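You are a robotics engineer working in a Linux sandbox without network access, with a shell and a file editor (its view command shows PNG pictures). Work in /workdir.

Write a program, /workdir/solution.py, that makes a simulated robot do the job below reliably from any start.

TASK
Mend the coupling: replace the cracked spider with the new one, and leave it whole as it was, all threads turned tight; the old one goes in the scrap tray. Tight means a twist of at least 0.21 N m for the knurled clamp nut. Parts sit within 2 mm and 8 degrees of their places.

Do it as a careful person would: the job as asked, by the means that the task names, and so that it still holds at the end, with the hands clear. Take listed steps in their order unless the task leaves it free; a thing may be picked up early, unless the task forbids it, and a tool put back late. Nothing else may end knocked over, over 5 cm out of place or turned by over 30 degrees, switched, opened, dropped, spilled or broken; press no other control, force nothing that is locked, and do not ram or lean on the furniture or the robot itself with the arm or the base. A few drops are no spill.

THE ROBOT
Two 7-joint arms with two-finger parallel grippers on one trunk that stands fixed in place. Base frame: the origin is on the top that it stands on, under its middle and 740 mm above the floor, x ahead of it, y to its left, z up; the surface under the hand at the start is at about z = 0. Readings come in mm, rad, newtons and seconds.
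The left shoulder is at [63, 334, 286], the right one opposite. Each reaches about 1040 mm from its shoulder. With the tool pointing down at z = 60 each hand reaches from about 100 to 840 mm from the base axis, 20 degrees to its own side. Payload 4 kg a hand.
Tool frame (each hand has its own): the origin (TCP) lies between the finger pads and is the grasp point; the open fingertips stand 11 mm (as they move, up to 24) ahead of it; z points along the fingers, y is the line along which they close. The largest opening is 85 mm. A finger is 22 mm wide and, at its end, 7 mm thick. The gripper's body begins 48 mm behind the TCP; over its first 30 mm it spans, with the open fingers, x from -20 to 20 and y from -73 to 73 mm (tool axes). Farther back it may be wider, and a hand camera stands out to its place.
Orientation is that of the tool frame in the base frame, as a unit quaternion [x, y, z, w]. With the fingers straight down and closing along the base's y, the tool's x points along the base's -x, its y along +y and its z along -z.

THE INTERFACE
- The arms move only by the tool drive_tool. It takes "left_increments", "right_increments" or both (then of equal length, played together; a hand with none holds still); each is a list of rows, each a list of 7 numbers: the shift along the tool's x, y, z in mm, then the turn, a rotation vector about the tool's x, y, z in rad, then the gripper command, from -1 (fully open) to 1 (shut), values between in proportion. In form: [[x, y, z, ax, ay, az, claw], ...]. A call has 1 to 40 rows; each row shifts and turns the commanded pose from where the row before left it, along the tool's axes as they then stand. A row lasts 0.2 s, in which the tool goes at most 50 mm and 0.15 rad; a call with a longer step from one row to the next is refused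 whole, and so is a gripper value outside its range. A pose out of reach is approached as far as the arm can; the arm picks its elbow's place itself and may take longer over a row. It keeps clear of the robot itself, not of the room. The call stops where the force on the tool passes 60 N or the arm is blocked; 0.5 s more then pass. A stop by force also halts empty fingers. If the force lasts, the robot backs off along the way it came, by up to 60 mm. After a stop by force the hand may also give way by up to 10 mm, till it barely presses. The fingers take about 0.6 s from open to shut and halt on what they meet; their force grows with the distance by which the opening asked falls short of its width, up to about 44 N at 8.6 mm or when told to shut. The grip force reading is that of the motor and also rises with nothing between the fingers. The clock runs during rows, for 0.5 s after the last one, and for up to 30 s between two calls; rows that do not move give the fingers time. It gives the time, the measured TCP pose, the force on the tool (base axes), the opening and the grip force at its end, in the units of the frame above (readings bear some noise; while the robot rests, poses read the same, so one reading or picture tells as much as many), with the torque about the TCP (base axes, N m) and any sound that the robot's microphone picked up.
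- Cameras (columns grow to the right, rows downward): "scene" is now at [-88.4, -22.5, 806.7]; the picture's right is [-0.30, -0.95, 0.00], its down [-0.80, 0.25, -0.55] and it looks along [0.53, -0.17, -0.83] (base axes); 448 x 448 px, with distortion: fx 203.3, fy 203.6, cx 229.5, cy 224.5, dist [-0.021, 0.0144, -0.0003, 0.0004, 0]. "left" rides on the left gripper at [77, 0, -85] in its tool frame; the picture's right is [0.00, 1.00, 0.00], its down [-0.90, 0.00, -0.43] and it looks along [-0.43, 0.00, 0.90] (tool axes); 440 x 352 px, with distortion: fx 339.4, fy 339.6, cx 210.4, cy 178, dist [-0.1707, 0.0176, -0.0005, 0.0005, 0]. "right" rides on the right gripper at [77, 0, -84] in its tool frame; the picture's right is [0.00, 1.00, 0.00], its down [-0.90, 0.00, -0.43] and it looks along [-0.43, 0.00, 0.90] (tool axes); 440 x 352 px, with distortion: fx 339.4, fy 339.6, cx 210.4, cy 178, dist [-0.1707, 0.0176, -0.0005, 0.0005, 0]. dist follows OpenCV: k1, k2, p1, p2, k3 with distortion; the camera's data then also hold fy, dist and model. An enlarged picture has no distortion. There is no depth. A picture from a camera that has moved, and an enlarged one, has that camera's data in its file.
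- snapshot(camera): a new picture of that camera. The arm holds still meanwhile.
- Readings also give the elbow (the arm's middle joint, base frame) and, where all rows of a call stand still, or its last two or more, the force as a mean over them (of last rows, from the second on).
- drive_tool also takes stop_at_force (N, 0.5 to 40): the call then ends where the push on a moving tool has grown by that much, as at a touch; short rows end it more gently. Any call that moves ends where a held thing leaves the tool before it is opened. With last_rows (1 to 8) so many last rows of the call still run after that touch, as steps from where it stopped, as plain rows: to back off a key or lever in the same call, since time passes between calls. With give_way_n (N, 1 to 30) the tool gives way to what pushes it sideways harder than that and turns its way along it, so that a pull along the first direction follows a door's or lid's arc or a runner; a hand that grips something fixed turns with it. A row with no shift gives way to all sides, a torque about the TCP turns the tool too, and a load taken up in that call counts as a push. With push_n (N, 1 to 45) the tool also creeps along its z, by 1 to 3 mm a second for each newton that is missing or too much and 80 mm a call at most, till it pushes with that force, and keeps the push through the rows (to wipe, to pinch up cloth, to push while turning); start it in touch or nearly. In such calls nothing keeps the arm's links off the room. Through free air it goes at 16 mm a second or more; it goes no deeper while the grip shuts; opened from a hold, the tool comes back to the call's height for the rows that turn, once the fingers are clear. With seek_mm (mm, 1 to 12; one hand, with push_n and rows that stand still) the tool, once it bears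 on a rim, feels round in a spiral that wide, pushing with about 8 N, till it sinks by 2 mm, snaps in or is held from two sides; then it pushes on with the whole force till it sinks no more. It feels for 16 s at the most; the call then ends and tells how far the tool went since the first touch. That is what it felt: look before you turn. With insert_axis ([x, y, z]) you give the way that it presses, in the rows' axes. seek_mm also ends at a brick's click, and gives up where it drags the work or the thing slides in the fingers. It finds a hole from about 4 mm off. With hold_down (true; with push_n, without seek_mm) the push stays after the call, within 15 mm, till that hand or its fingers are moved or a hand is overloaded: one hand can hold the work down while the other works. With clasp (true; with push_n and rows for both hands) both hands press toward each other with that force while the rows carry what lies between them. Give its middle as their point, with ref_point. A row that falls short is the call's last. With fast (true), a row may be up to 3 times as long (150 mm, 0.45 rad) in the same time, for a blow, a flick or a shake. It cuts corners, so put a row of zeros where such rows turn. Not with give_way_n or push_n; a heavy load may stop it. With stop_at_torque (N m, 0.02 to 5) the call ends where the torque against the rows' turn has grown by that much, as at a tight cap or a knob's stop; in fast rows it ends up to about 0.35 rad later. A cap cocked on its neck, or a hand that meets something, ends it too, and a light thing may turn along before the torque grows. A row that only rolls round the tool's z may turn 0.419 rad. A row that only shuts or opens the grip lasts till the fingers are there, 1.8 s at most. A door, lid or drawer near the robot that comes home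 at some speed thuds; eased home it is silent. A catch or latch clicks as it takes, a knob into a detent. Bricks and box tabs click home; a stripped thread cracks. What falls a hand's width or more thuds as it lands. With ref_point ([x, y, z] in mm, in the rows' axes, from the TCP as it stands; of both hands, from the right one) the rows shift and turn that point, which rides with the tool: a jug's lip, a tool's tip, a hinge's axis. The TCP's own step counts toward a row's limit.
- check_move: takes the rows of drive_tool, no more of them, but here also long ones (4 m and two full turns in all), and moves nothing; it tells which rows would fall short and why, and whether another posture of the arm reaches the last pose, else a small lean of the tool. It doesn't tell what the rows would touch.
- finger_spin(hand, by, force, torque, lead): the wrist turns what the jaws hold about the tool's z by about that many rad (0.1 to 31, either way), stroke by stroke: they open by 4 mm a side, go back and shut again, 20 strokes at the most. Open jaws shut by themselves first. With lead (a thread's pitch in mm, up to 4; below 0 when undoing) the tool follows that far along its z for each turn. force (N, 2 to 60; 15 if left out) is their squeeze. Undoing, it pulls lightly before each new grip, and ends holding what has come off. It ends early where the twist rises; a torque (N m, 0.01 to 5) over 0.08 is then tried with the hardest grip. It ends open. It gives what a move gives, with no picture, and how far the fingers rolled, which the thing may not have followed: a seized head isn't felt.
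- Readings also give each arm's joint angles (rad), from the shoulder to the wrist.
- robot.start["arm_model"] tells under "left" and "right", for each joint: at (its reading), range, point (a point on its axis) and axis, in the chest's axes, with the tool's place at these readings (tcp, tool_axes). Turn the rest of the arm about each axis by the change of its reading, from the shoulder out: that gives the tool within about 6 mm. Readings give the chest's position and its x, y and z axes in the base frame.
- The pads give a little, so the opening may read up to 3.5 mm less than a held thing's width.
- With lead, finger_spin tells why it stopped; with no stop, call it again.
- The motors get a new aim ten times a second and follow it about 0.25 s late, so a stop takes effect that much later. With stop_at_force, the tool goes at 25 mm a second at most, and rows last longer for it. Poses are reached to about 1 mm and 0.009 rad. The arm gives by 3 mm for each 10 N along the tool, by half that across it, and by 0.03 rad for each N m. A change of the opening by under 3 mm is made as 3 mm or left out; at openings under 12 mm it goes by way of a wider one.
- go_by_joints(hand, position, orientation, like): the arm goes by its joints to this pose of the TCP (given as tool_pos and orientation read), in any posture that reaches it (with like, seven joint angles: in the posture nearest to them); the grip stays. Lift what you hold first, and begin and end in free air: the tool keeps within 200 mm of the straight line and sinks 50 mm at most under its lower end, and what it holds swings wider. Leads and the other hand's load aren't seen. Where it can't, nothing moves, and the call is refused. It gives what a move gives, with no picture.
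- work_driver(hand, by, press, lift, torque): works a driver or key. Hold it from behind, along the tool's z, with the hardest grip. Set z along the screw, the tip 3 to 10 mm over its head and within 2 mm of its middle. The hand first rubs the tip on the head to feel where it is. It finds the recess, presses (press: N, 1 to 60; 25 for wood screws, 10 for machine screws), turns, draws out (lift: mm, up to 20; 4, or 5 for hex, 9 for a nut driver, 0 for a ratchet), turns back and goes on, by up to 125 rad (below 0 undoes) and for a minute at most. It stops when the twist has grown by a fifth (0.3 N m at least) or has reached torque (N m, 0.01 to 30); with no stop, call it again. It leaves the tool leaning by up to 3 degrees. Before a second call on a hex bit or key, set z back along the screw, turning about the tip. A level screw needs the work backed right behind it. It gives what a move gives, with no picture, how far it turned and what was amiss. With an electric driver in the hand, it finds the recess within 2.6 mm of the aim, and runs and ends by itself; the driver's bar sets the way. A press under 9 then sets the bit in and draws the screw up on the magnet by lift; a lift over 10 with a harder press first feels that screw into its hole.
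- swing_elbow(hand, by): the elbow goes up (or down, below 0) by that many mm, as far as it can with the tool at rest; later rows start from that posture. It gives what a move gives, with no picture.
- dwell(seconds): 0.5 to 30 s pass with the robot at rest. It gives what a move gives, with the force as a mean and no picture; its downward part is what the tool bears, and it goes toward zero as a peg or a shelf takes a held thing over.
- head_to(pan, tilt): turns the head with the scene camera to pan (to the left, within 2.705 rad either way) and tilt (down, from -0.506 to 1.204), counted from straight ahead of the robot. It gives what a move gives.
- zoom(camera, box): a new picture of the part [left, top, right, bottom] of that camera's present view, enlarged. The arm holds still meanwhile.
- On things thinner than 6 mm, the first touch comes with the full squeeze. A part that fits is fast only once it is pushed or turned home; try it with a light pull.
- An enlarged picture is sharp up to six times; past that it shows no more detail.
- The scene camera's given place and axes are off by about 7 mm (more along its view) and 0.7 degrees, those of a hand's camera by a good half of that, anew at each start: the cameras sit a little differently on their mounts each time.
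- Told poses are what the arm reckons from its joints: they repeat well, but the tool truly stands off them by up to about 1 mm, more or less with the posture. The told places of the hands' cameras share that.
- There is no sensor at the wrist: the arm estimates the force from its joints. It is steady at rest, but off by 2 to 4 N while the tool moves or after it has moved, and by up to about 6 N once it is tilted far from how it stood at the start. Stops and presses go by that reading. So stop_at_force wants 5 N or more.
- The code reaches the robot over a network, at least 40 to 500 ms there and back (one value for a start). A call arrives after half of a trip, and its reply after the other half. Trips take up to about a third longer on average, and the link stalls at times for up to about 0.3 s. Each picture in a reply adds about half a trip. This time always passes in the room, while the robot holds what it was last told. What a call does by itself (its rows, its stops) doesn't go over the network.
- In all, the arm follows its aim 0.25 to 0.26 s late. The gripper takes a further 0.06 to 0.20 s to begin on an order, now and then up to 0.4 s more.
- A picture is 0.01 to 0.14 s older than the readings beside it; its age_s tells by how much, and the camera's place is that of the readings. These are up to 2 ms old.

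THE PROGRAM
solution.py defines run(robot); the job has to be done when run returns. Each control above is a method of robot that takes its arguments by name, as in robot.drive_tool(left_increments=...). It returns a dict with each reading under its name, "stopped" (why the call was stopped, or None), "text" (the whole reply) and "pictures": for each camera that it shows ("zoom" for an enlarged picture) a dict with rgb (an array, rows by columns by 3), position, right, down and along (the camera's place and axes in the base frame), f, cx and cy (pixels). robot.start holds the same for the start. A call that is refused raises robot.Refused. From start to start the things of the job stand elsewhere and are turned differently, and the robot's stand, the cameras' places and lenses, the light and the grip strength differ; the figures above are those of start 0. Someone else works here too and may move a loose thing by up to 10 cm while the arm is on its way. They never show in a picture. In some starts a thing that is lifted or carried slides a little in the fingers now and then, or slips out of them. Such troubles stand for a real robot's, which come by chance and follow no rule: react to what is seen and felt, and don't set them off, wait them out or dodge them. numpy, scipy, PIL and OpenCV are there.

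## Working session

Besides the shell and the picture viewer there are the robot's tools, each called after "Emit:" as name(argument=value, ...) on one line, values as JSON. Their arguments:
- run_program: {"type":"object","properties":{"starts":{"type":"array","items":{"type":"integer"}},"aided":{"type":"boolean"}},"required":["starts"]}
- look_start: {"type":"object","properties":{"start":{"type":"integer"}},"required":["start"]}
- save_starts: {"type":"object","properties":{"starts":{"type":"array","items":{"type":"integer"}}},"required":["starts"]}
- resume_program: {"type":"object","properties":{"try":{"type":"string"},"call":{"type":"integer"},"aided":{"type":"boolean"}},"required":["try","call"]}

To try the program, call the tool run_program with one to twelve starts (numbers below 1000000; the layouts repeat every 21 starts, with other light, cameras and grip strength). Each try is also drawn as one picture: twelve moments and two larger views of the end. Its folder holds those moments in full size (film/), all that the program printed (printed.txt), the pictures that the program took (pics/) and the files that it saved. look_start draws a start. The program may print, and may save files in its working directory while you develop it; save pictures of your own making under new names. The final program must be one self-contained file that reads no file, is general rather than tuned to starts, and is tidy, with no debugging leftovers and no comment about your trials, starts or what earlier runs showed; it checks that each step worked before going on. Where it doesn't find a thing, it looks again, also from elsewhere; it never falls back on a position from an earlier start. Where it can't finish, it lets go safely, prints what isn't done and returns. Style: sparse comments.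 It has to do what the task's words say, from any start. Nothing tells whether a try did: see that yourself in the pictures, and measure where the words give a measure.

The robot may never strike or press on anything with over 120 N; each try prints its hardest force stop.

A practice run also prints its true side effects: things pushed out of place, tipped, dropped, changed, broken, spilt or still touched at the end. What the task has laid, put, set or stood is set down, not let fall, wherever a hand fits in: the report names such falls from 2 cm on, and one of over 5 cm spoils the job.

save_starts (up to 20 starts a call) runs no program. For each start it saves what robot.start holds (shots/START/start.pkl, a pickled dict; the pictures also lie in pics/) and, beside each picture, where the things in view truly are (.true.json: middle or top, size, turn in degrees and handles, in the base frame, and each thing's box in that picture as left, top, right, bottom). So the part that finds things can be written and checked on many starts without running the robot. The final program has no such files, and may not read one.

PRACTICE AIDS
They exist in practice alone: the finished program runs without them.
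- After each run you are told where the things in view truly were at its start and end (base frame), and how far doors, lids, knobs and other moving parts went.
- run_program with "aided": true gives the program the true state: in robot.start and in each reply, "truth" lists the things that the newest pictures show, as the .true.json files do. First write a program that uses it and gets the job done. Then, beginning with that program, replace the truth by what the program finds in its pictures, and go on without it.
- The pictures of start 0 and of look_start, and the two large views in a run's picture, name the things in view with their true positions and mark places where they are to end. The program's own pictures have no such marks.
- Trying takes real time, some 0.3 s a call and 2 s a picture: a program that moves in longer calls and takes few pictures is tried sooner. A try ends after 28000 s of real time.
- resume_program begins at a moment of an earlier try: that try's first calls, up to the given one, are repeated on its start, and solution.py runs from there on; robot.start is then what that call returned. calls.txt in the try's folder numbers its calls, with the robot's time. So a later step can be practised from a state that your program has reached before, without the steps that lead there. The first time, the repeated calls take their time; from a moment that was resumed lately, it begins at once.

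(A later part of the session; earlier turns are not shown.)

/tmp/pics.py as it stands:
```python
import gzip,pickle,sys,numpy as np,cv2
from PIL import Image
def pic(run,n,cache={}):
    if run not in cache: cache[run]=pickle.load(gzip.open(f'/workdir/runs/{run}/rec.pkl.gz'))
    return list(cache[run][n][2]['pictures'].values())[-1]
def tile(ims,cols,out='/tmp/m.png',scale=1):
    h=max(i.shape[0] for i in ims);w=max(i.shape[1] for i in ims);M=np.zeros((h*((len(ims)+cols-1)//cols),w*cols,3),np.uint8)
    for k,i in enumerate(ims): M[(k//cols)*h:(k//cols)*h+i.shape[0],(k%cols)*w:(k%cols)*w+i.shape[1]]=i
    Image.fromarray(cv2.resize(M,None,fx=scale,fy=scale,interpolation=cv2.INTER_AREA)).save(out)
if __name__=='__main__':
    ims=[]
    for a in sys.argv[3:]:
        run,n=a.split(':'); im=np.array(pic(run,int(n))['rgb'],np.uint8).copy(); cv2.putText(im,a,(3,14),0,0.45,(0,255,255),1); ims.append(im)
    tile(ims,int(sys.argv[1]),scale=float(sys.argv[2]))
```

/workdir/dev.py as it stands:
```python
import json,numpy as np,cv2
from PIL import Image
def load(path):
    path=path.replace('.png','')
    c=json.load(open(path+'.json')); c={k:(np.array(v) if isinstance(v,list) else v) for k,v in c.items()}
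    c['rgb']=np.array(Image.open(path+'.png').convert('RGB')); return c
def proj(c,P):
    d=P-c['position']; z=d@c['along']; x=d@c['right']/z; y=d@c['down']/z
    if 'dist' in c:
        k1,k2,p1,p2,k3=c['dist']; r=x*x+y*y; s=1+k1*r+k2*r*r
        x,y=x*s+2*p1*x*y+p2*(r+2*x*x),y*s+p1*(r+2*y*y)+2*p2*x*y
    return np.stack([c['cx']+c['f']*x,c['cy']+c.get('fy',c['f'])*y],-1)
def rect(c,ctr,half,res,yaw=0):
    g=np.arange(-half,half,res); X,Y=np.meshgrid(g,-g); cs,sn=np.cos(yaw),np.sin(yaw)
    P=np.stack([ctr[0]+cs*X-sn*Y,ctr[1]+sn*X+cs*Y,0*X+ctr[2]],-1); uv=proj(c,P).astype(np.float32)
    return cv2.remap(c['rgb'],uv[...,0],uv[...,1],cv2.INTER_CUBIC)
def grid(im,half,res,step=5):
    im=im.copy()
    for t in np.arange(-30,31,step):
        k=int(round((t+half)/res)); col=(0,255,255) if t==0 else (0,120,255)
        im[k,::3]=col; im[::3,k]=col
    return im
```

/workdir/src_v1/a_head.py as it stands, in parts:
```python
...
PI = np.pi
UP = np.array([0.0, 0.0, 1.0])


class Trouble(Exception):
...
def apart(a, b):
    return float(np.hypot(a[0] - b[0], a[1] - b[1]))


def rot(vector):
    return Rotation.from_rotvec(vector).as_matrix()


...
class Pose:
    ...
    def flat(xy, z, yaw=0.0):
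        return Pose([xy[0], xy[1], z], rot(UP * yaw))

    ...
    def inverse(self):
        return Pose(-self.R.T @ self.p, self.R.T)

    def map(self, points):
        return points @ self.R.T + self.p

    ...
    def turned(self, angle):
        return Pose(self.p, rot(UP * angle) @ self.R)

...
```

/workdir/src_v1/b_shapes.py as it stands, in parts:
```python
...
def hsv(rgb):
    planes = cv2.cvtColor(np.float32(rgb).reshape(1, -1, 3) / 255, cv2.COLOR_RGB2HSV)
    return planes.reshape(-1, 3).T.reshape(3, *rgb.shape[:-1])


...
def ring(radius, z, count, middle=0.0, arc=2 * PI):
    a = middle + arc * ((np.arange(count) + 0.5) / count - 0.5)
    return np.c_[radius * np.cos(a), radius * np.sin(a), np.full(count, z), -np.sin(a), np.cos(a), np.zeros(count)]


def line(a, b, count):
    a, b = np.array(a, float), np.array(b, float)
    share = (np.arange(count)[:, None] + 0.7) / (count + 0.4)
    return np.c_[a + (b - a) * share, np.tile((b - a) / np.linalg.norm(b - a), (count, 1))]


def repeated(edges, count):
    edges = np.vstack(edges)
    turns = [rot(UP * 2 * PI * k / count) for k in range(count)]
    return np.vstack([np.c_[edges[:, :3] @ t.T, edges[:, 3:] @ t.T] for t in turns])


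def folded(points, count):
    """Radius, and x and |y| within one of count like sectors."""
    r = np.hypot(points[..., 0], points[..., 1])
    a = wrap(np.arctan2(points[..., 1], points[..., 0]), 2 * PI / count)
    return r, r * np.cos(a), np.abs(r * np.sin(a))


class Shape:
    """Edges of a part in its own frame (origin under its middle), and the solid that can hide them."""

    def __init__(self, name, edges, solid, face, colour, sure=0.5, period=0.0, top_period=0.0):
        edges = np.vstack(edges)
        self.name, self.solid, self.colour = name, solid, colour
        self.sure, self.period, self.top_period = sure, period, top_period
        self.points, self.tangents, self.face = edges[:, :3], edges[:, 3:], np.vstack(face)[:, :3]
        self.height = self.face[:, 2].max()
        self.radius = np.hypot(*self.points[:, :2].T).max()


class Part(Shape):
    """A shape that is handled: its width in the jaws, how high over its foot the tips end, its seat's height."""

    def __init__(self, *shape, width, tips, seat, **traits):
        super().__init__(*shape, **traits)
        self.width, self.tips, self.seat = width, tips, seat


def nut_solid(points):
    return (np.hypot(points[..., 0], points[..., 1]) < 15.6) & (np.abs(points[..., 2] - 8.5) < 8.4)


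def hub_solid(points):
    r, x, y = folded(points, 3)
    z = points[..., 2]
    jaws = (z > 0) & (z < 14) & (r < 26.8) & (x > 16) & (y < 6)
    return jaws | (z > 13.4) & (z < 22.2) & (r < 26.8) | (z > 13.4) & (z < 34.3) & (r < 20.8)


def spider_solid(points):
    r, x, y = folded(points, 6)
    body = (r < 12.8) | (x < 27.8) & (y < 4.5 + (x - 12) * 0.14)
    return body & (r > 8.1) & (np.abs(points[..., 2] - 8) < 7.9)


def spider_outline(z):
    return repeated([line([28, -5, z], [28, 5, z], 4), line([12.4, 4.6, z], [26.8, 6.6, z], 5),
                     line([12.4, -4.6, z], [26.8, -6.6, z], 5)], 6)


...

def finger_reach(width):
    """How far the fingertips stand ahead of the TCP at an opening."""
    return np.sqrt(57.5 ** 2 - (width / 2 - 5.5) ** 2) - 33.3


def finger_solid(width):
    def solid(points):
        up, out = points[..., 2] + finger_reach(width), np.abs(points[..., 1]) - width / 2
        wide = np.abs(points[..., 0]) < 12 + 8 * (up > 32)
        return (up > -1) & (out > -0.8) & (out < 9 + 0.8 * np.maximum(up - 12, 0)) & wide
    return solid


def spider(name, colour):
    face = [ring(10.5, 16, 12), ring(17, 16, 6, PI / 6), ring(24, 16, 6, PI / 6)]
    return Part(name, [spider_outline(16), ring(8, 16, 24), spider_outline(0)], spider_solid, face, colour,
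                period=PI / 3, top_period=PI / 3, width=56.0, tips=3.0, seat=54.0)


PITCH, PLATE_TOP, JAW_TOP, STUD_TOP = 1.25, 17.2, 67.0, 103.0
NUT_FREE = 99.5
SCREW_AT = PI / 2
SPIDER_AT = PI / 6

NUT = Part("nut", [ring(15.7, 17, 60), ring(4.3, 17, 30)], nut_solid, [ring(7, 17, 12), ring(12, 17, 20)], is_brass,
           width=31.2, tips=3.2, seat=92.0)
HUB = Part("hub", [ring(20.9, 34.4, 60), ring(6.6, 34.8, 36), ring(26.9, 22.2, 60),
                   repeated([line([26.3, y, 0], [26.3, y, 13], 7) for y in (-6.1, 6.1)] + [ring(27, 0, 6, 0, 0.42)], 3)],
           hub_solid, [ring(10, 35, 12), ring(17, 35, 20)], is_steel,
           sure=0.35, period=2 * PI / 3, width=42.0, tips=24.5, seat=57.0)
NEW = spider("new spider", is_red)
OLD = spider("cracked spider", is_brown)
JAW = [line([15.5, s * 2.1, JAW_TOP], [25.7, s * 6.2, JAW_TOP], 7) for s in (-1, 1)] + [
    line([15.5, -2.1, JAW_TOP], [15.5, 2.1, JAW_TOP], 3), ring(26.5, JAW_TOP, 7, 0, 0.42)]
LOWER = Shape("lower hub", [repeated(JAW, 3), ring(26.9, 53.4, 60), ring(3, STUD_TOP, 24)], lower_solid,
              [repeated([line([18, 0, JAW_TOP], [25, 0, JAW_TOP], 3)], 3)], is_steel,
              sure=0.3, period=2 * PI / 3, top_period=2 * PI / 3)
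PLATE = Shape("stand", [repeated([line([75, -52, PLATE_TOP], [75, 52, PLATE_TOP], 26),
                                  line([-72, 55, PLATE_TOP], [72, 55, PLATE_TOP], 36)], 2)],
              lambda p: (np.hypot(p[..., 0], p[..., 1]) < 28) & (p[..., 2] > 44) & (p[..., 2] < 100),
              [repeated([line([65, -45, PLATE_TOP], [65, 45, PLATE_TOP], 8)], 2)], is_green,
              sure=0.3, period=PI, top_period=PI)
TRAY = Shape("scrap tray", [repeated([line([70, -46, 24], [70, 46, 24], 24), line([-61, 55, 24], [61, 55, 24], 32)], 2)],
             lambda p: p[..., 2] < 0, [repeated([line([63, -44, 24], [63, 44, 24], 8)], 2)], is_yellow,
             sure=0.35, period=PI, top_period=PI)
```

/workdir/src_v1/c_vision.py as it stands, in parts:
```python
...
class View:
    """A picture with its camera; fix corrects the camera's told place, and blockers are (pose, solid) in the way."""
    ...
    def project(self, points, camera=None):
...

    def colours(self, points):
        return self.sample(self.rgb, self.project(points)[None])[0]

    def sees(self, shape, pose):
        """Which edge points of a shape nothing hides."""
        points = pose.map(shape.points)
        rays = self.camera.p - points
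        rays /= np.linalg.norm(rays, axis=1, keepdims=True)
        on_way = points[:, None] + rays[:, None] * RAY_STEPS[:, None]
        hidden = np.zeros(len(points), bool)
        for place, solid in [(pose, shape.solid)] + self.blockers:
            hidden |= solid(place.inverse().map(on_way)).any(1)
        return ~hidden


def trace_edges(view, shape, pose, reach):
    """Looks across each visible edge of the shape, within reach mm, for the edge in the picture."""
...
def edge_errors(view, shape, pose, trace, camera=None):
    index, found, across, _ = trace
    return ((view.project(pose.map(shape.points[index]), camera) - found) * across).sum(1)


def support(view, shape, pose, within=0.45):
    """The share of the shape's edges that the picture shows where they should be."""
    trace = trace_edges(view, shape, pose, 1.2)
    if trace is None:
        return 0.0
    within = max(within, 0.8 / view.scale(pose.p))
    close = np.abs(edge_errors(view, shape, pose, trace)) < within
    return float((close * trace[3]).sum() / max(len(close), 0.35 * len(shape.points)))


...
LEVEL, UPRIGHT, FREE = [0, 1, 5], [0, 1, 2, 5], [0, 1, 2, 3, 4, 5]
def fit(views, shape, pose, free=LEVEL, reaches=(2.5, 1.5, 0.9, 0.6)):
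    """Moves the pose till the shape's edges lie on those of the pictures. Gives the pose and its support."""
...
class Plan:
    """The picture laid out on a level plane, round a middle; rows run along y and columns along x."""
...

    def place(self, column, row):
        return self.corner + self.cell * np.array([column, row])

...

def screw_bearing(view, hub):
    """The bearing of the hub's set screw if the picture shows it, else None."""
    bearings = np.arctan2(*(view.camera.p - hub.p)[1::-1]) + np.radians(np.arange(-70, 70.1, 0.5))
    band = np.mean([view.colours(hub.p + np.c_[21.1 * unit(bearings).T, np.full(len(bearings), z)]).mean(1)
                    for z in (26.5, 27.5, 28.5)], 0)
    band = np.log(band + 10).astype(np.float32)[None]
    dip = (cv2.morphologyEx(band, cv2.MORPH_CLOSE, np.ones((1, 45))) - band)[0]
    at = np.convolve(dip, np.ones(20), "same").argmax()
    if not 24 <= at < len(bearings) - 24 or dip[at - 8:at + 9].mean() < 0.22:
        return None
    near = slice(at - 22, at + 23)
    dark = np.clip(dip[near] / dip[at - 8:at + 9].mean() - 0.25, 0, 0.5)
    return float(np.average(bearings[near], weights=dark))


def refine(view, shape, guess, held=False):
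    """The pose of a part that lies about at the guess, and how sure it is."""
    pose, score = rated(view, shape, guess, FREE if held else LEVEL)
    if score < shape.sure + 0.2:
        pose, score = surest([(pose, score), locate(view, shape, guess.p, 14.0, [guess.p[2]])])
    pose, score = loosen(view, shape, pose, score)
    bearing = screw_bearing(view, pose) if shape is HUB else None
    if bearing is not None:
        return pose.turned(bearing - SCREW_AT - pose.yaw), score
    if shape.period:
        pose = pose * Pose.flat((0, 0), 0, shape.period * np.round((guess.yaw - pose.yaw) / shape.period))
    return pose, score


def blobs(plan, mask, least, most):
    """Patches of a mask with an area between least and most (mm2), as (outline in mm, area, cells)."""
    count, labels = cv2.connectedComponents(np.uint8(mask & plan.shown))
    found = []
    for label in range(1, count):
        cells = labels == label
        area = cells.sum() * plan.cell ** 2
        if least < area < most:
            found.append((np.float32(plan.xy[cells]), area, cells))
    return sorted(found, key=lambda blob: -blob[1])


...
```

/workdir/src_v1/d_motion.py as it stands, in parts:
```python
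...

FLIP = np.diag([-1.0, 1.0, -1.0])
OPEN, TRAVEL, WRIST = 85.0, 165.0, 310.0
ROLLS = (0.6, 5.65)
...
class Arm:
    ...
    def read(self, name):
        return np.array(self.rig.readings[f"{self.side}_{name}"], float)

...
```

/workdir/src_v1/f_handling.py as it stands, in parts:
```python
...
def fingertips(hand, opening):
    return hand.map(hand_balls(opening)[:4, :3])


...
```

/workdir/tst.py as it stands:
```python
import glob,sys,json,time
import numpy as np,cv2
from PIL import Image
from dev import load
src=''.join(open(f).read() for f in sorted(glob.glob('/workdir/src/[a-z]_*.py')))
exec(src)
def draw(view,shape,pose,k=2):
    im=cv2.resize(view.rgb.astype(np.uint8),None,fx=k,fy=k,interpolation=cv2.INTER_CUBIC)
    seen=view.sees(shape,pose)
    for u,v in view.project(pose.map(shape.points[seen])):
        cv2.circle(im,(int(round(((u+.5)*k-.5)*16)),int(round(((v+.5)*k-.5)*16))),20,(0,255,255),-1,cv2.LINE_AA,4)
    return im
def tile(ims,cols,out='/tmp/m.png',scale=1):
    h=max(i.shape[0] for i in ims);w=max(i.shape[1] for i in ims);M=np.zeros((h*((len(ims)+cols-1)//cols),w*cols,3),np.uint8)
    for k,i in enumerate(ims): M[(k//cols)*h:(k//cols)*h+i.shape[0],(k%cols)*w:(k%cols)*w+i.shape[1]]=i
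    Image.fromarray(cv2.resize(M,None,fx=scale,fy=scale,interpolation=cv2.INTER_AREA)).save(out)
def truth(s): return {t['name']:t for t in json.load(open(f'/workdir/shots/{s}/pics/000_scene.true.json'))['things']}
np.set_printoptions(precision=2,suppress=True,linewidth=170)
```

View /tmp/m.png

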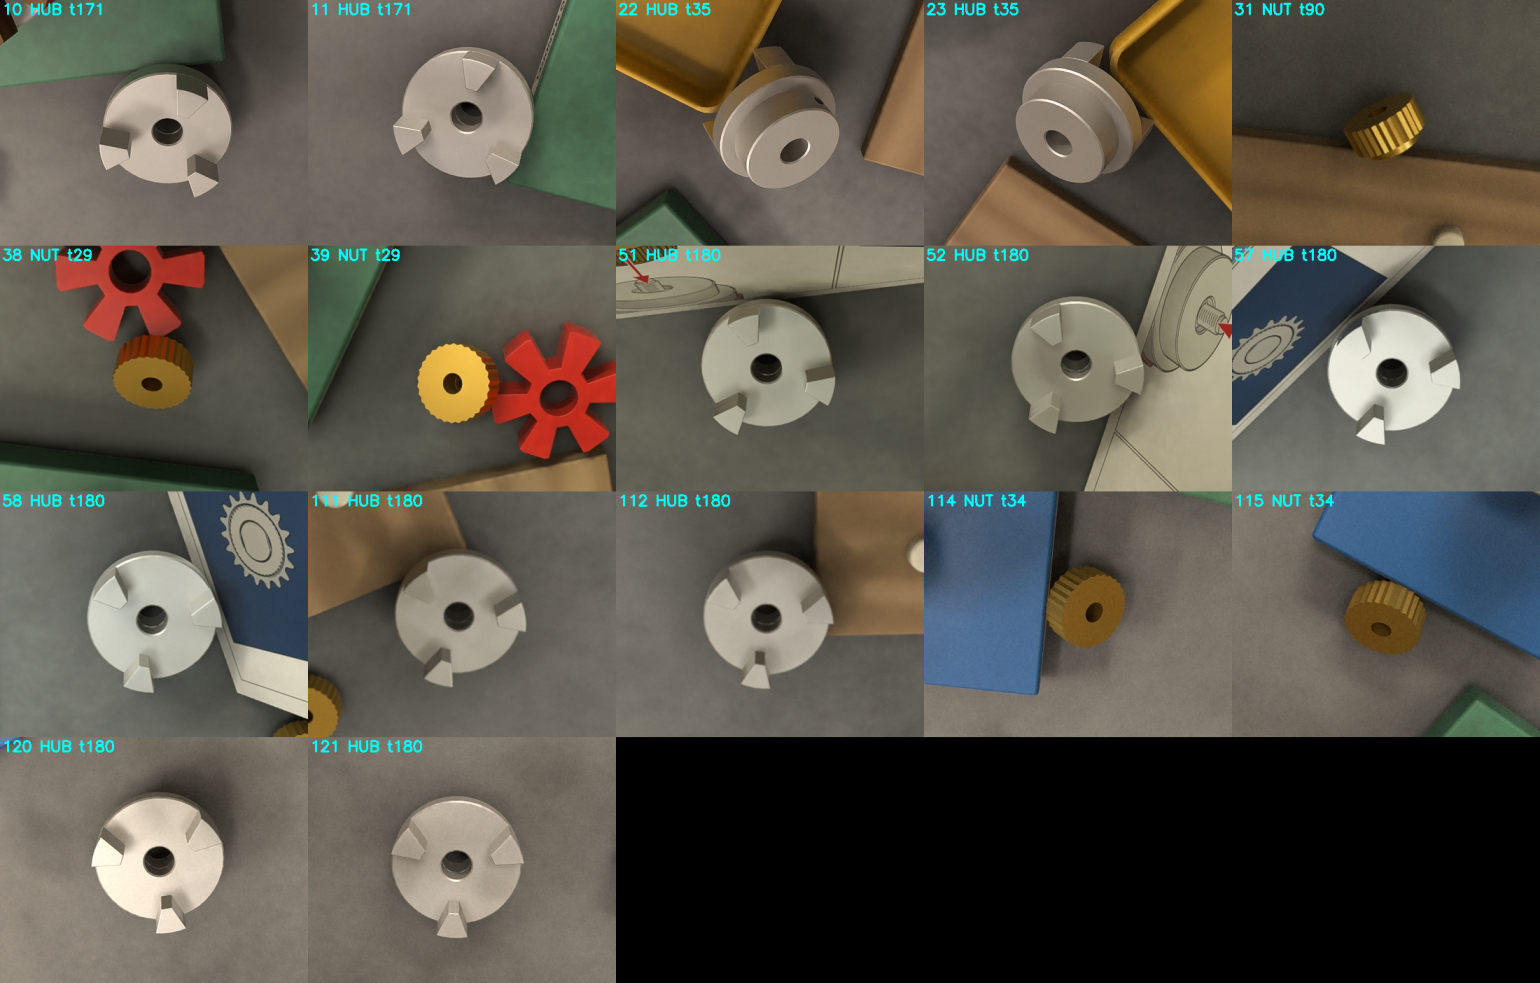

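```bash
cd /workdir && python3 - <<'E'
import gzip,pickle,numpy as np,glob
np.set_printoptions(precision=1,suppress=True,linewidth=220)
for run in ['011_start22','011_start25','011_start30','011_start32','012_start34']:
    log=pickle.load(gzip.open(f'runs/{run}/rec.pkl.gz'))
    J=np.array([r['right_joint angles'] for n,k,r in log if 'right_joint angles' in r and n in('drive_tool',)])
    print(run,'J5',J[::9,4]); 
E
python3 /tmp/pics.py 3 1 011_start28:114 010_start6:144 011_start39:$(python3 replay.py 011_start39 | grep 'locate scrap' | awk '{print $1}' | head -1)
```

```text
011_start22 J5 [-0.3  0.1 -0.4 -0.4 -0.3  0.9  0.9  0.9  0.8  0.2  0.2  0.3  0.3  0.2  0.1  0.5  0.5  0.1  0.7  0.9  0.9 -0.3  0.9 -0.3  0.9  0.9  1.   0.7  1.   0.9  0.8]
011_start25 J5 [-0.1  0.1 -0.9 -0.9 -0.9  0.8  0.8  0.8  0.8  0.4  0.5  0.2  0.   0.7  0.9  0.5  0.4  0.7  1.2  0.9  0.9  1.   1.   1.   0.9  0.8  0.9  1.1  1.1  0.9  0.8  0.7  0.2]
011_start30 J5 [-0.4 -0.3 -0.9 -0.7 -0.7  0.8  0.8  0.8  0.6  0.3  0.4  0.2  0.3  0.4  0.5  0.5  0.4  0.2 -0.7 -0.7  0.9 -0.6  0.9  0.1  0.9  0.7  0.5]
011_start32 J5 [-0.  -0.  -0.7 -0.7 -0.7 -0.6  0.8  0.8  0.8  0.3  0.2  0.2  0.  -0.2  0.2  0.2  0.2 -0.   1.   1.  -0.7  1.  -0.7  1.   1.   0.9  0.8]
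012_start34 J5 [ 0.2  0.1 -0.9 -0.9  0.8  0.8  0.8  0.8  0.9  0.4  0.5  0.   0.4  0.5  1.3  1.2 -0.   0.2  0.5  0.6  0.9  0.8  1.1  1.   1.2]
```

View /tmp/m.png

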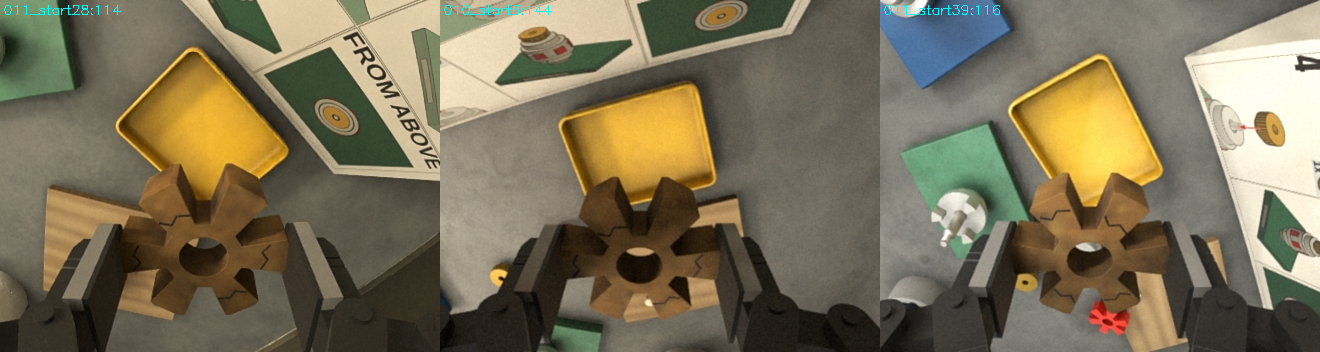

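```bash
cd /workdir && cat > /tmp/dims.py <<'E'
import sys; sys.path[:0]=['/workdir','/tmp']
from tst import *
import pickle
D=pickle.load(open('/workdir/drops.pkl','rb'))
def view(d): return View(d['pic'],Pose(*d['fix']),[(Pose(*d['hand']),finger_solid(d['width']))])
def one(name,edges,solid): return Shape(name,edges,solid,[edges[0]],is_brass)
none=lambda p:p[...,2]<-1e3
def ringfit(vs,r,z,xy):
    # level ring at height z in world: fit x,y,z and radius on both views
    best=[]
    for rr in np.arange(r-0.8,r+0.81,0.2):
        S=one('r',[ring(rr,0,60)],none)
        p,s=fit(vs,S,Pose.flat(xy,z),UPRIGHT,(1.2,0.9,0.6,0.5))
        e=np.concatenate([edge_errors(v,S,p,t:=trace_edges(v,S,p,0.6))*t[3] for v in vs])
        best.append((np.abs(e).clip(0,.4).mean()-0.05*s,rr,p.p,s))
    b=min(best,key=lambda b:b[0]); return f"r{b[1]:.1f} {b[2]} s{b[3]:.2f}"
seen=set()
for i,d in enumerate(D[:-1]):
    t=d['truth']; e=D[i+1]
    if d['half'] and e['half'] and e['k']==d['k'] and t and t['tilt']==180 and d['part']!='NEW':
        vs=[view(d),view(e)]; xy=np.array(t['centre'][:2])
        if d['part']=='NUT': print(i,'NUT',xy,'|',ringfit(vs,15.7,12,xy),'|',ringfit(vs,10.5,17,xy),'|',ringfit(vs,4.3,17,xy))
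        else: print(i,'HUB',xy,'|',ringfit(vs,26.9,21.5,xy),'|',ringfit(vs,6.6,21.5,xy))
E
python3 /tmp/dims.py
```

```text
1 NUT [296. -50.] | r15.7 [296.05 -49.74  12.27] s1.00 | r10.3 [296.1  -49.79  17.08] s0.93 | r4.5 [296.11 -49.67  16.33] s0.97
7 NUT [296. -50.] | r15.7 [296.14 -49.81  11.99] s0.92 | r11.1 [296.16 -49.83  16.54] s0.90 | r4.5 [296.15 -49.69  16.02] s0.99
13 NUT [314. -85.] | r14.9 [314.01 -84.96  12.27] s0.42 | r10.3 [313.87 -84.    17.18] s0.96 | r4.5 [313.87 -83.91  16.35] s0.94
19 NUT [314. -84.] | r14.9 [314.11 -83.85  14.09] s0.45 | r10.7 [313.91 -83.47  16.43] s0.96 | r4.9 [314.37 -83.71  17.25] s0.78
51 HUB [440. -37.] | r26.9 [439.28 -37.84  20.57] s0.73 | r6.2 [439.27 -37.8   20.89] s0.97
57 HUB [493. 128.] | r26.9 [493.62 127.57  21.38] s0.63 | r7.4 [492.25 127.72  20.64] s0.33
69 NUT [453. -80.] | r14.9 [452.41 -79.57  10.6 ] s0.37 | r10.3 [452.37 -79.33  17.13] s0.76 | r4.9 [452.23 -78.83  16.38] s0.73
75 NUT [300. -75.] | r14.9 [299.52 -74.65  13.06] s0.40 | r10.7 [299.04 -74.76  16.98] s0.90 | r4.9 [299.05 -75.02  16.97] s0.78
111 HUB [ 234. -230.] | r26.7 [ 235.04 -229.96   21.39] s0.77 | r7.4 [ 233.71 -230.35   21.09] s0.33
120 HUB [199. -41.] | r26.3 [198.72 -41.03  21.78] s0.60 | r7.4 [198.39 -41.55  19.99] s0.34
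126 NUT [121. -11.] | r15.7 [120.66 -11.12  12.27] s1.00 | r10.3 [120.66 -11.14  16.95] s0.92 | r4.5 [120.22 -11.13  15.38] s1.00
```

```bash
cd /workdir && python3 - <<'E'
import re
p='src/b_shapes.py'; s=open(p).read()
a=s.index('class Shape:'); b=s.index('def spider_solid')
s=s[:a]+'''class Shape:
    """Edges of a thing in its own frame (origin under its middle), the solid that can hide them, and points of its colour."""

    def __init__(self, name, edges, solid, core, colour, height, sure=0.5, period=0.0):
        edges = np.vstack(edges)
        self.points, self.tangents, self.core = edges[:, :3], edges[:, 3:], np.vstack(core)[:, :3]
        self.name, self.solid, self.colour = name, solid, colour
        self.height, self.sure, self.period = height, sure, period
        self.radius = np.hypot(*self.points[:, :2].T).max()

    def middle(self, pose):
        return pose.map(UP * self.height / 2)

    def foot(self, pose):
        return pose.map(self.points)[:, 2].min()

    def resting(self, R, xy, ground):
        pose = Pose(np.zeros(3), R)
        return Pose(np.r_[xy[:2] - self.middle(pose)[:2], ground - self.foot(pose)], R)


class Part(Shape):
    """A shape that is handled. Its bands are where it is gripped from its top and from its foot, each as width,
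    height of the middle and least height of the fingertips."""

    def __init__(self, *shape, bands, seat, **traits):
        super().__init__(*shape, **traits)
        self.bands, self.seat = bands, seat
        self.width = bands[0][0]


def nut_solid(points):
    r, z = np.hypot(points[..., 0], points[..., 1]), points[..., 2]
    return (z < 16.9) & ((r < 15.5) & (z > 5.1) | (r < 10.3) & (z > 0.4))


def hub_solid(points):
    r, x, y = folded(points, 3)
    z = points[..., 2]
    jaws = (z > 0.1) & (z < 14) & (r < 26.8) & (x > 15.7) & (y < 2 + (x - 15.5) * 0.39)
    return jaws | (z > 13.7) & (z < 22.1) & (r < 26.8) | (z > 13.7) & (z < 34.3) & (r < 20.8)


'''+s[b:]
a=s.index('def spider(name')
s=s[:a]+'''def spider(name, colour):
    edges = [spider_outline(16), ring(8, 16, 24), spider_outline(0), ring(8, 0, 24)]
    core = [ring(10.5, 13, 12), ring(17, 13, 6, PI / 6), ring(24, 13, 6, PI / 6)]
    return Part(name, edges, spider_solid, core, colour, 16.0, period=PI / 3, bands=[(56.0, 8.0, 3.0)], seat=54.0)


def jaw_ends(z):
    flanks = [line([15.5, side * 2.1, z], [25.7, side * 6.2, z], 7) for side in (-1, 1)]
    return repeated(flanks + [line([15.5, -2.1, z], [15.5, 2.1, z], 3), ring(26.6, z, 7, 0, 0.42)], 3)


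def rectangle(x, y, z, corner):
    return repeated([line([x, corner - y, z], [x, y - corner, z], 26), line([corner - x, y, z], [x - corner, y, z], 34)], 2)


PITCH, PLATE_TOP, JAW_TOP, STUD_TOP = 1.25, 17.2, 67.0, 103.0
NUT_FREE = 99.5
SCREW_AT = PI / 2
SPIDER_AT = PI / 6

NUT = Part("nut", [ring(15.7, 17, 60), ring(4.3, 17, 30), ring(15.7, 4.9, 60), ring(10.4, 0.1, 48), ring(4.4, 0.3, 30)],
           nut_solid, [ring(8, 13, 12), ring(12, 13, 20)], is_brass, 17.0, bands=[(31.2, 11.0, 3.2)], seat=92.0)
HUB = Part("hub", [ring(20.9, 34.4, 60), ring(6.6, 34.8, 36), ring(26.9, 22.2, 60), ring(26.9, 13.6, 60),
                   ring(6.4, 13.6, 36), jaw_ends(0), repeated([line([26.3, y, 0], [26.3, y, 13], 7) for y in (-6.1, 6.1)], 3)],
           hub_solid, [ring(11, 30, 12), ring(17, 30, 20)], is_steel, 35.0,
           sure=0.35, period=2 * PI / 3, bands=[(42.0, 29.0, 24.5), (54.0, 17.0, 0.0)], seat=57.0)
NEW = spider("new spider", is_red)
OLD = spider("cracked spider", is_brown)
LOWER = Shape("lower hub", [jaw_ends(JAW_TOP), ring(26.9, 53.4, 60), ring(3, STUD_TOP, 24)], lower_solid,
              [repeated([line([18, 0, JAW_TOP], [25, 0, JAW_TOP], 3)], 3)], is_steel, JAW_TOP, sure=0.3, period=2 * PI / 3)
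PLATE = Shape("stand", [rectangle(75, 55, PLATE_TOP, 3)], coupling_solid, [rectangle(65, 45, PLATE_TOP, 0)[::4]],
              is_green, PLATE_TOP, sure=0.3, period=PI)
TRAY = Shape("scrap tray", [rectangle(70, 55, 24, 9)], lambda points: points[..., 2] < 0, [rectangle(64, 49, 24, 4)[::4]],
             is_yellow, 24.0, sure=0.35, period=PI)
'''
s=s.replace('''def finger_reach(width):''','''def coupling_solid(points):
    return (np.hypot(points[..., 0], points[..., 1]) < 28) & (points[..., 2] > 44) & (points[..., 2] < 100)


def finger_reach(width):''')
open(p,'w').write(s)

p='src/c_vision.py'; s=open(p).read()
s=s.replace('''    def sees(self, shape, pose):
        """Which edge points of a shape nothing hides."""''','''    def sees(self, shape, pose, alone=False):
        """Which edge points of a shape nothing hides."""''')
s=s.replace("[(pose, shape.solid)] + self.blockers:","[(pose, shape.solid)] + ([] if alone else self.blockers):")
s=s.replace('''    def colours(self, points):''','''    def keep_only(self, colour):
        """Leaves no edges but the outline of what has that colour."""
        self.tone = cv2.GaussianBlur(np.float32(np.dstack([colour(self.rgb)] * 3)), (0, 0), 0.8)

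    def colours(self, points):''')
s=s.replace("close * trace[3]).sum() / max(len(close), 0.35 * len(shape.points)))","close * trace[3]).sum() / max(len(close), 0.22 * len(shape.points)))")
a=s.index('    def place(self, column, row):'); b=s.index('def screw_bearing')
s=s[:a].rstrip()+'''


def edge_maps(plan, slack):
    """How sharp an edge each cell, or one within slack cells, shows across each of eight ways."""
    tone = cv2.GaussianBlur(np.log(plan.rgb + 25), (0, 0), 0.9)
    gx, gy = (cv2.Sobel(tone, cv2.CV_32F, *d) / 4 for d in ((1, 0), (0, 1)))
    slopes = [np.linalg.norm(gx * np.cos(a) + gy * np.sin(a), axis=2) for a in np.arange(8) * PI / 8]
    sharp = [(slopes[k] - 0.8 * slopes[(k + 4) % 8]).clip(0, 0.2) / 0.2 for k in range(8)]
    return [cv2.dilate(np.float32(image), np.ones((2 * slack + 1,) * 2)) for image in sharp]


def match(view, shape, starts, half, count=3, slack=0):
    """Shifts each pose by up to half mm along x and y, and gives those that best explain the picture."""
    middle, eye = starts[0].map(UP * shape.height), view.camera.p
    cell = max(0.7, (half + shape.radius) / 140)
    steps, margin = int(half / cell), int(1.6 * shape.radius / cell)
    plan = Plan(view, middle, middle[2], (steps + margin) * cell, cell)
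    maps = np.float32(edge_maps(plan, slack) + [shape.colour(plan.rgb)]) * plan.shown
    windows = np.lib.stride_tricks.sliding_window_view(maps, (2 * steps + 1,) * 2, (1, 2))

    def cells(points):
        rays = points - eye
        return (eye + rays * (middle[2] - eye[2]) / rays[:, 2:] - middle)[:, :2] / cell + margin

    def shares(layers, points):
        columns, rows = np.clip(np.round(cells(points)).astype(int), 0, 2 * margin).T
        return windows[layers, rows, columns].mean(0)

    found = []
    for start in starts:
        points = start.map(shape.points)
        seen = view.sees(shape, start, alone=True) & (np.abs(points[:, 2] - middle[2]) * half < 2000)
        along = cells(points[seen] + shape.tangents[seen] @ start.R.T) - cells(points[seen])
        ways = np.round(np.arctan2(along[:, 0], -along[:, 1]) / (PI / 8)).astype(int) % 8
        score = shares(ways, points[seen]) * (0.2 + shares(8, start.map(shape.core)))
        for _ in range(3):
            row, column = np.unravel_index(score.argmax(), score.shape)
            found.append((score.max(), Pose(start.p + cell * np.array([column - steps, row - steps, 0]), start.R)))
            cv2.circle(score, (int(column), int(row)), int(0.25 * shape.radius / cell), 0, -1)
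    poses = []
    for score, pose in sorted(found, key=lambda item: -item[0]):
        new = all(apart(pose.p, other.p) > 0.25 * shape.radius or pose.R[:, 2] @ other.R[:, 2] < 0.98 for other in poses)
        if score > 0.1 and new and len(poses) < count:
            poses.append(pose)
    return poses


def rated(view, shape, pose, free=LEVEL, reaches=(2.5, 1.5, 0.9, 0.6)):
    """The fitted pose, and how sure it is by edges and colour (0 to 1)."""
    pose, score = fit([view], shape, pose, free, reaches)
    return pose, score * min(1.0, 0.2 + shape.colour(view.colours(pose.map(shape.core))).mean())


def surest(results):
    return max(results, key=lambda result: result[1], default=(None, 0.0))


def level_poses(shape, xy, z):
    return [Pose.flat(xy, z, yaw) for yaw in np.arange(0, shape.period or 0.01, PI / 36)]


def locate(view, shape, middle, half, heights):
    """The best level pose near the middle with the foot at one of the heights, and how sure it is."""
    return surest(rated(view, shape, pose) for z in heights for pose in match(view, shape, level_poses(shape, middle, z), half))


'''+s[b:]
a=s.index('def refine('); b=s.index('def blobs(')
s=s[:a]+'''@@REFINE@@
'''+s[b:]
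s=s.replace('@@REFINE@@','''def turned_like(view, shape, pose, guess):
    """Of the poses that look alike, the one that the set screw tells, or else the one nearest to the guess."""
    bearing = screw_bearing(view, pose) if shape is HUB and pose.tilt < 0.1 else None
    if bearing is not None:
        return pose.turned(bearing - SCREW_AT - pose.yaw)
    turn = (pose.inverse() * guess).yaw
    return pose * Pose.flat((0, 0), 0, shape.period * np.round(turn / shape.period) if shape.period else turn)


def refine(view, shape, guess):
    """The pose of a level shape that stands about at the guess, and how sure it is."""
    pose, score = rated(view, shape, guess)
    if score < shape.sure + 0.2:
        pose, score = surest([(pose, score), locate(view, shape, guess.p, 14.0, [guess.p[2]])])
    return turned_like(view, shape, pose, guess), score


def measure(view, part, guess):
    """The pose of a loose part near the guess, whichever way up it lies, and how sure it is."""
    def tried(starts):
        return [rated(view, part, start, FREE, (3.5, 2.2, 1.5, 0.9, 0.6)) for start in starts]

    xy, ground = part.middle(guess), max(0.0, part.foot(guess))
    level = level_poses(part, xy, ground)
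    results = tried([guess] + match(view, part, level, 20))
    if part in (NUT, HUB):
        results += tried(match(view, part, [part.resting(pose.R @ FLIP, xy, ground) for pose in level], 20))
    if surest(results)[1] < part.sure + 0.3:
        anyhow = [part.resting(R, xy, ground) for R in Rotation.random(900, random_state=0).as_matrix()]
        results += tried(match(view, part, level[:1] + anyhow, 20, count=14, slack=1))
        pose, _ = surest(results)
        results += tried(pose * Pose.flat((0, 0), 0, turn) for turn in np.linspace(0, part.period, 7)[1:-1] if turn)
    pose, score = surest(results)
    if part in (OLD, NEW) and pose.tilt > PI / 2:
        pose = pose * Pose(UP * part.height, FLIP)
    return turned_like(view, part, pose, guess), score

''')
open(p,'w').write(s)
p='src/d_motion.py'; s=open(p).read()
s=s.replace('FLIP = np.diag([-1.0, 1.0, -1.0])\n',''); open(p,'w').write(s)
p='src/a_head.py'; s=open(p).read()
s=s.replace('UP = np.array([0.0, 0.0, 1.0])\n','UP = np.array([0.0, 0.0, 1.0])\nFLIP = np.diag([-1.0, 1.0, -1.0])\n'); open(p,'w').write(s)
s=open('tst.py').read().replace("glob.glob('/workdir/src/[a-z]_*.py')","glob.glob('/workdir/src/[a-c]_*.py')"); open('tst.py','w').write(s)
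E
cat > /tmp/tm.py <<'E'
import sys; sys.path[:0]=['/workdir','/tmp']
from tst import *
import pickle
D=pickle.load(open('/workdir/drops.pkl','rb'))
def view(d): return View(d['pic'],Pose(*d['fix']),[(Pose(*d['hand']),finger_solid(d['width']))])
ims=[]
for i,d in enumerate(D):
    t=d['truth']
    if not d['half'] or not t: continue
    part=globals()[d['part']]; v=view(d); t0=time.time()
    rng=np.random.default_rng(i)
    pose,score=measure(v,part,Pose.flat(np.array(t['centre'][:2])+rng.uniform(-9,9,2),0))
    err=part.middle(pose)-t['centre']; tt=t['tilt'] if part is not NEW else min(t['tilt'],180-t['tilt'])
    bad=np.abs(err).max()>3 or abs(np.degrees(pose.tilt)-tt)>5
    print(i,d['part'],f"true t{t['tilt']} got t{np.degrees(pose.tilt):.0f} err{err.round(1)} s{score:.2f} {time.time()-t0:.1f}s",'BAD' if bad else '')
    if bad: im=draw(v,part,pose,1); cv2.putText(im,str(i),(3,20),0,0.7,(0,255,255),2); ims.append(im)
if ims: tile(ims[:12],4,scale=0.85)
E
python3 /tmp/tm.py
```

```text
1 NUT true t180 got t180 err[ 0.1  0.3 -0.4] s0.95 0.1s 
2 NUT true t180 got t179 err[ 0.2 -0.  -1.1] s0.95 0.1s 
7 NUT true t180 got t179 err[-0.1  0.2 -1.4] s0.91 0.1s 
8 NUT true t180 got t179 err[ 0.2  0.2 -0.7] s0.90 0.1s 
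10 HUB true t171 got t171 err[-0.1  1.2 -1.5] s0.90 0.4s 
11 HUB true t171 got t171 err[-0.2  0.5 -1.9] s0.97 0.4s 
13 NUT true t180 got t179 err[-0.6  1.5 -1.8] s0.94 0.1s 
14 NUT true t180 got t180 err[-0.2  0.8 -1.1] s0.97 0.1s 
16 HUB true t0 got t1 err[ 0.2  0.6 -1.7] s0.82 0.4s 
17 HUB true t0 got t1 err[-1.5  2.6 -4.2] s0.79 0.4s BAD
19 NUT true t180 got t179 err[ 0.2  0.5 -1.5] s0.91 0.1s 
20 NUT true t180 got t180 err[ 0.   0.2 -0.9] s0.94 0.1s 
22 HUB true t35 got t34 err[0.2 0.4 0.1] s0.79 3.9s 
23 HUB true t35 got t34 err[0.1 0.7 0.3] s0.82 3.9s 
28 NUT true t0 got t0 err[ 0.3  1.  -1.4] s0.97 1.7s 
29 NUT true t0 got t0 err[ 0.3  0.5 -0.7] s0.95 0.1s 
31 NUT true t90 got t90 err[-3.7 -4.5  1.3] s0.66 1.8s BAD
33 HUB true t0 got t1 err[-0.2 -0.6 -3.2] s0.79 0.4s BAD
38 NUT true t29 got t29 err[-0.2 -0.8 -0.5] s0.98 0.1s 
39 NUT true t29 got t28 err[-0.5 -1.   0.2] s0.98 0.1s 
45 NEW true t180 got t0 err[-0.3 -0.9 -0.5] s0.99 0.1s 
46 NEW true t180 got t0 err[-0.5 -1.1  0.1] s0.99 0.1s 
48 NEW true t180 got t0 err[-0.8 -1.1 -0.1] s0.98 0.1s 
49 NEW true t180 got t0 err[-0.6 -0.9  0.3] s0.98 0.1s 
51 HUB true t180 got t180 err[-1.1 -0.7 -1.9] s0.90 0.5s 
52 HUB true t180 got t179 err[-0.6 -1.1 -1.7] s0.91 0.4s 
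54 NUT true t0 got t1 err[ 1.2 -1.   0.2] s0.94 1.7s 
55 NUT true t0 got t1 err[ 0.8 -1.3 -0.3] s0.99 0.1s 
57 HUB true t180 got t179 err[ 0.4  0.3 -1.6] s0.89 0.4s 
58 HUB true t180 got t179 err[ 0.4 -0.9 -1.7] s0.88 0.4s 
60 NEW true t0 got t0 err[ 1.1 -0.   0.2] s0.98 0.1s 
61 NEW true t0 got t0 err[ 0.8 -0.3  0.4] s0.98 0.1s 
63 NEW true t0 got t0 err[ 0.6 -0.2  0.2] s0.98 0.1s 
64 NEW true t0 got t0 err[-0.1 -0.1  0.5] s1.00 0.1s 
66 NEW true t0 got t0 err[ 0.7  0.2 -0.1] s1.00 0.1s 
67 NEW true t0 got t0 err[0.7 0.1 0.2] s0.99 0.1s 
69 NUT true t180 got t179 err[-0.9  1.3 -1.9] s0.94 0.1s 
70 NUT true t180 got t179 err[-1.4  0.9 -1.1] s0.92 0.1s 
72 HUB true t0 got t1 err[-1.7  0.7 -2.6] s0.80 0.4s 
73 HUB true t0 got t0 err[-0.8 -0.2 -2.7] s0.80 0.3s 
75 NUT true t180 got t179 err[-0.9  0.1 -1.2] s0.52 1.6s 
76 NUT true t180 got t179 err[-1.5 -0.2 -1.2] s0.93 0.1s 
99 NUT true t0 got t0 err[ 0.2  0.3 -0.5] s0.97 1.7s 
100 NUT true t0 got t0 err[ 0.5  0.2 -0.6] s0.99 0.1s 
102 HUB true t0 got t2 err[-0.9 -0.3 -3.1] s0.84 0.4s BAD
103 HUB true t0 got t0 err[-0.2 -0.8 -3.5] s0.75 0.4s BAD
105 NEW true t0 got t0 err[-0.7 -0.3 -0.5] s0.99 0.2s 
106 NEW true t0 got t0 err[-0.2 -0.1 -0.2] s0.97 0.1s 
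108 NUT true t0 got t14 err[-4.   0.2 -5.4] s0.80 0.1s BAD
109 NUT true t0 got t1 err[-0.3 -0.1 -1.3] s0.98 0.1s 
111 HUB true t180 got t180 err[ 1.1 -0.1 -0.9] s0.80 0.4s 
112 HUB true t180 got t180 err[ 0.8  0.3 -1.3] s0.81 0.5s 
114 NUT true t34 got t35 err[-0.1 -0.3  0.2] s0.98 1.7s 
115 NUT true t34 got t35 err[ 0.   0.2 -0.4] s0.95 2.0s 
117 NEW true t0 got t1 err[-0.  -0.5 -0.9] s0.96 0.1s 
118 NEW true t0 got t0 err[ 0.4  0.1 -0.1] s0.96 0.1s 
120 HUB true t180 got t179 err[-0.9  0.2 -2.8] s0.86 0.4s 
121 HUB true t180 got t180 err[ 0.7 -0.4 -2.9] s0.94 0.4s 
126 NUT true t180 got t179 err[-0.8 -0.3 -1.1] s0.93 0.1s 
127 NUT true t180 got t179 err[-0.5 -0.3 -1.3] s0.93 0.1s 
```

```bash
cd /workdir && cat > /tmp/t5.py <<'E'
import sys; sys.path[:0]=['/workdir','/tmp']
from tst import *
import pickle
from pics import pic
D=pickle.load(open('/workdir/drops.pkl','rb'))
def view(d): return View(d['pic'],Pose(*d['fix']),[(Pose(*d['hand']),finger_solid(d['width']))])
ims=[]
for i in (31,75,108,17,103):
    d=D[i]; t=d['truth']; part=globals()[d['part']]; v=view(d); rng=np.random.default_rng(i)
    pose,score=measure(v,part,Pose.flat(np.array(t['centre'][:2])+rng.uniform(-9,9,2),0))
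    print(i,np.array(hsv(v.colours(pose.map(part.core)))).T[::8].round(2).tolist())
    ims.append(draw(v,part,pose,2)[150:550,240:680])
im=np.array(pic('010_start10',19)['rgb'],np.uint8); ims.append(im); print(hsv(im[150:200:10,200]).T)
tile(ims,3)
# ring residuals with the true height
for name,part in (('HUB',HUB),('NUT',NUT)):
  for flip in (0,180):
    acc={}
    for i,d in enumerate(D):
        t=d['truth']
        if d['half'] and t and d['part']==name and t['tilt']==flip:
            v=view(d); pose,_=measure(v,part,Pose.flat(t['centre'],0))
            R=rot(UP*pose.yaw) if not flip else rot(UP*(Pose(pose.p,pose.R@FLIP).yaw))@FLIP
            pose,s=fit([v],part,part.resting(R,np.array(t['centre']),0))
            idx,found,across,w=tr=trace_edges(v,part,pose,1.0); e=edge_errors(v,part,pose,tr)
            P=part.points[idx]; px=v.project(pose.map(P)); out=np.sign(((v.project(pose.map(P*[1.01,1.01,1]))-px)*across).sum(1))
            for p,ee,ww,o in zip(P,e,w,out):
                acc.setdefault((round(float(np.hypot(*p[:2])),1),round(p[2],1)),[]).append((ee*o,ww))
    print(name,flip,{k:(round(float(np.median([e for e,w in a if w>.5] or [9])),2),round(np.mean([w*(abs(e)<.45) for e,w in a]),2),len(a)) for k,a in acc.items() if len(a)>150})
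E
python3 /tmp/t5.py
```

```text
31 [[37.33000183105469, 0.8399999737739563, 0.4099999964237213], [37.630001068115234, 0.8199999928474426, 0.4399999976158142], [38.86000061035156, 0.7799999713897705, 0.4300000071525574], [39.04999923706055, 0.6899999976158142, 0.5199999809265137]]
75 [[62.029998779296875, 0.18000000715255737, 0.8899999856948853], [60.630001068115234, 0.27000001072883606, 0.8899999856948853], [61.63999938964844, 0.27000001072883606, 0.8899999856948853], [42.849998474121094, 0.6399999856948853, 0.8399999737739563]]
108 [[39.540000915527344, 0.6600000262260437, 0.9599999785423279], [39.83000183105469, 0.6800000071525574, 0.9200000166893005], [39.91999816894531, 0.6800000071525574, 0.8700000047683716], [39.34000015258789, 0.6700000166893005, 0.8899999856948853]]
17 [[52.0, 0.07999999821186066, 0.699999988079071], [45.66999816894531, 0.07999999821186066, 0.6399999856948853], [43.970001220703125, 0.09000000357627869, 0.75], [47.15999984741211, 0.07999999821186066, 0.6399999856948853]]
103 [[36.790000915527344, 0.17000000178813934, 0.6299999952316284], [33.90999984741211, 0.1599999964237213, 0.6899999976158142], [34.0099983215332, 0.18000000715255737, 0.6700000166893005], [36.56999969482422, 0.15000000596046448, 0.6899999976158142]]
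[[100.     0.06   0.93]
 [ 98.57   0.06   0.91]
 [ 98.82   0.07   0.93]
 [ 94.74   0.08   0.92]
 [ 85.     0.1    0.92]]
HUB 0 {(20.9, np.float64(34.4)): (0.09, np.float32(0.75), 420), (6.6, np.float64(34.8)): (0.27, np.float32(0.71), 252), (26.9, np.float64(22.2)): (0.24, np.float32(0.66), 409), (26.9, np.float64(13.6)): (0.14, np.float32(0.7), 173)}
HUB 180 {(26.9, np.float64(22.2)): (0.14, np.float32(0.92), 202), (26.9, np.float64(13.6)): (0.17, np.float32(0.85), 411), (6.4, np.float64(13.6)): (0.13, np.float32(1.0), 288), (26.6, np.float64(0.0)): (-0.11, np.float32(0.99), 168)}
NUT 0 {(15.7, np.float64(17.0)): (-0.02, np.float32(0.99), 480), (4.3, np.float64(17.0)): (0.08, np.float32(1.0), 240), (15.7, np.float64(4.9)): (0.04, np.float32(0.91), 235)}
NUT 180 {(15.7, np.float64(17.0)): (0.1, np.float32(0.9), 414), (15.7, np.float64(4.9)): (0.01, np.float32(0.99), 840), (10.4, np.float64(0.1)): (0.03, np.float32(0.93), 672), (4.4, np.float64(0.3)): (-0.04, np.float32(0.91), 420)}
```

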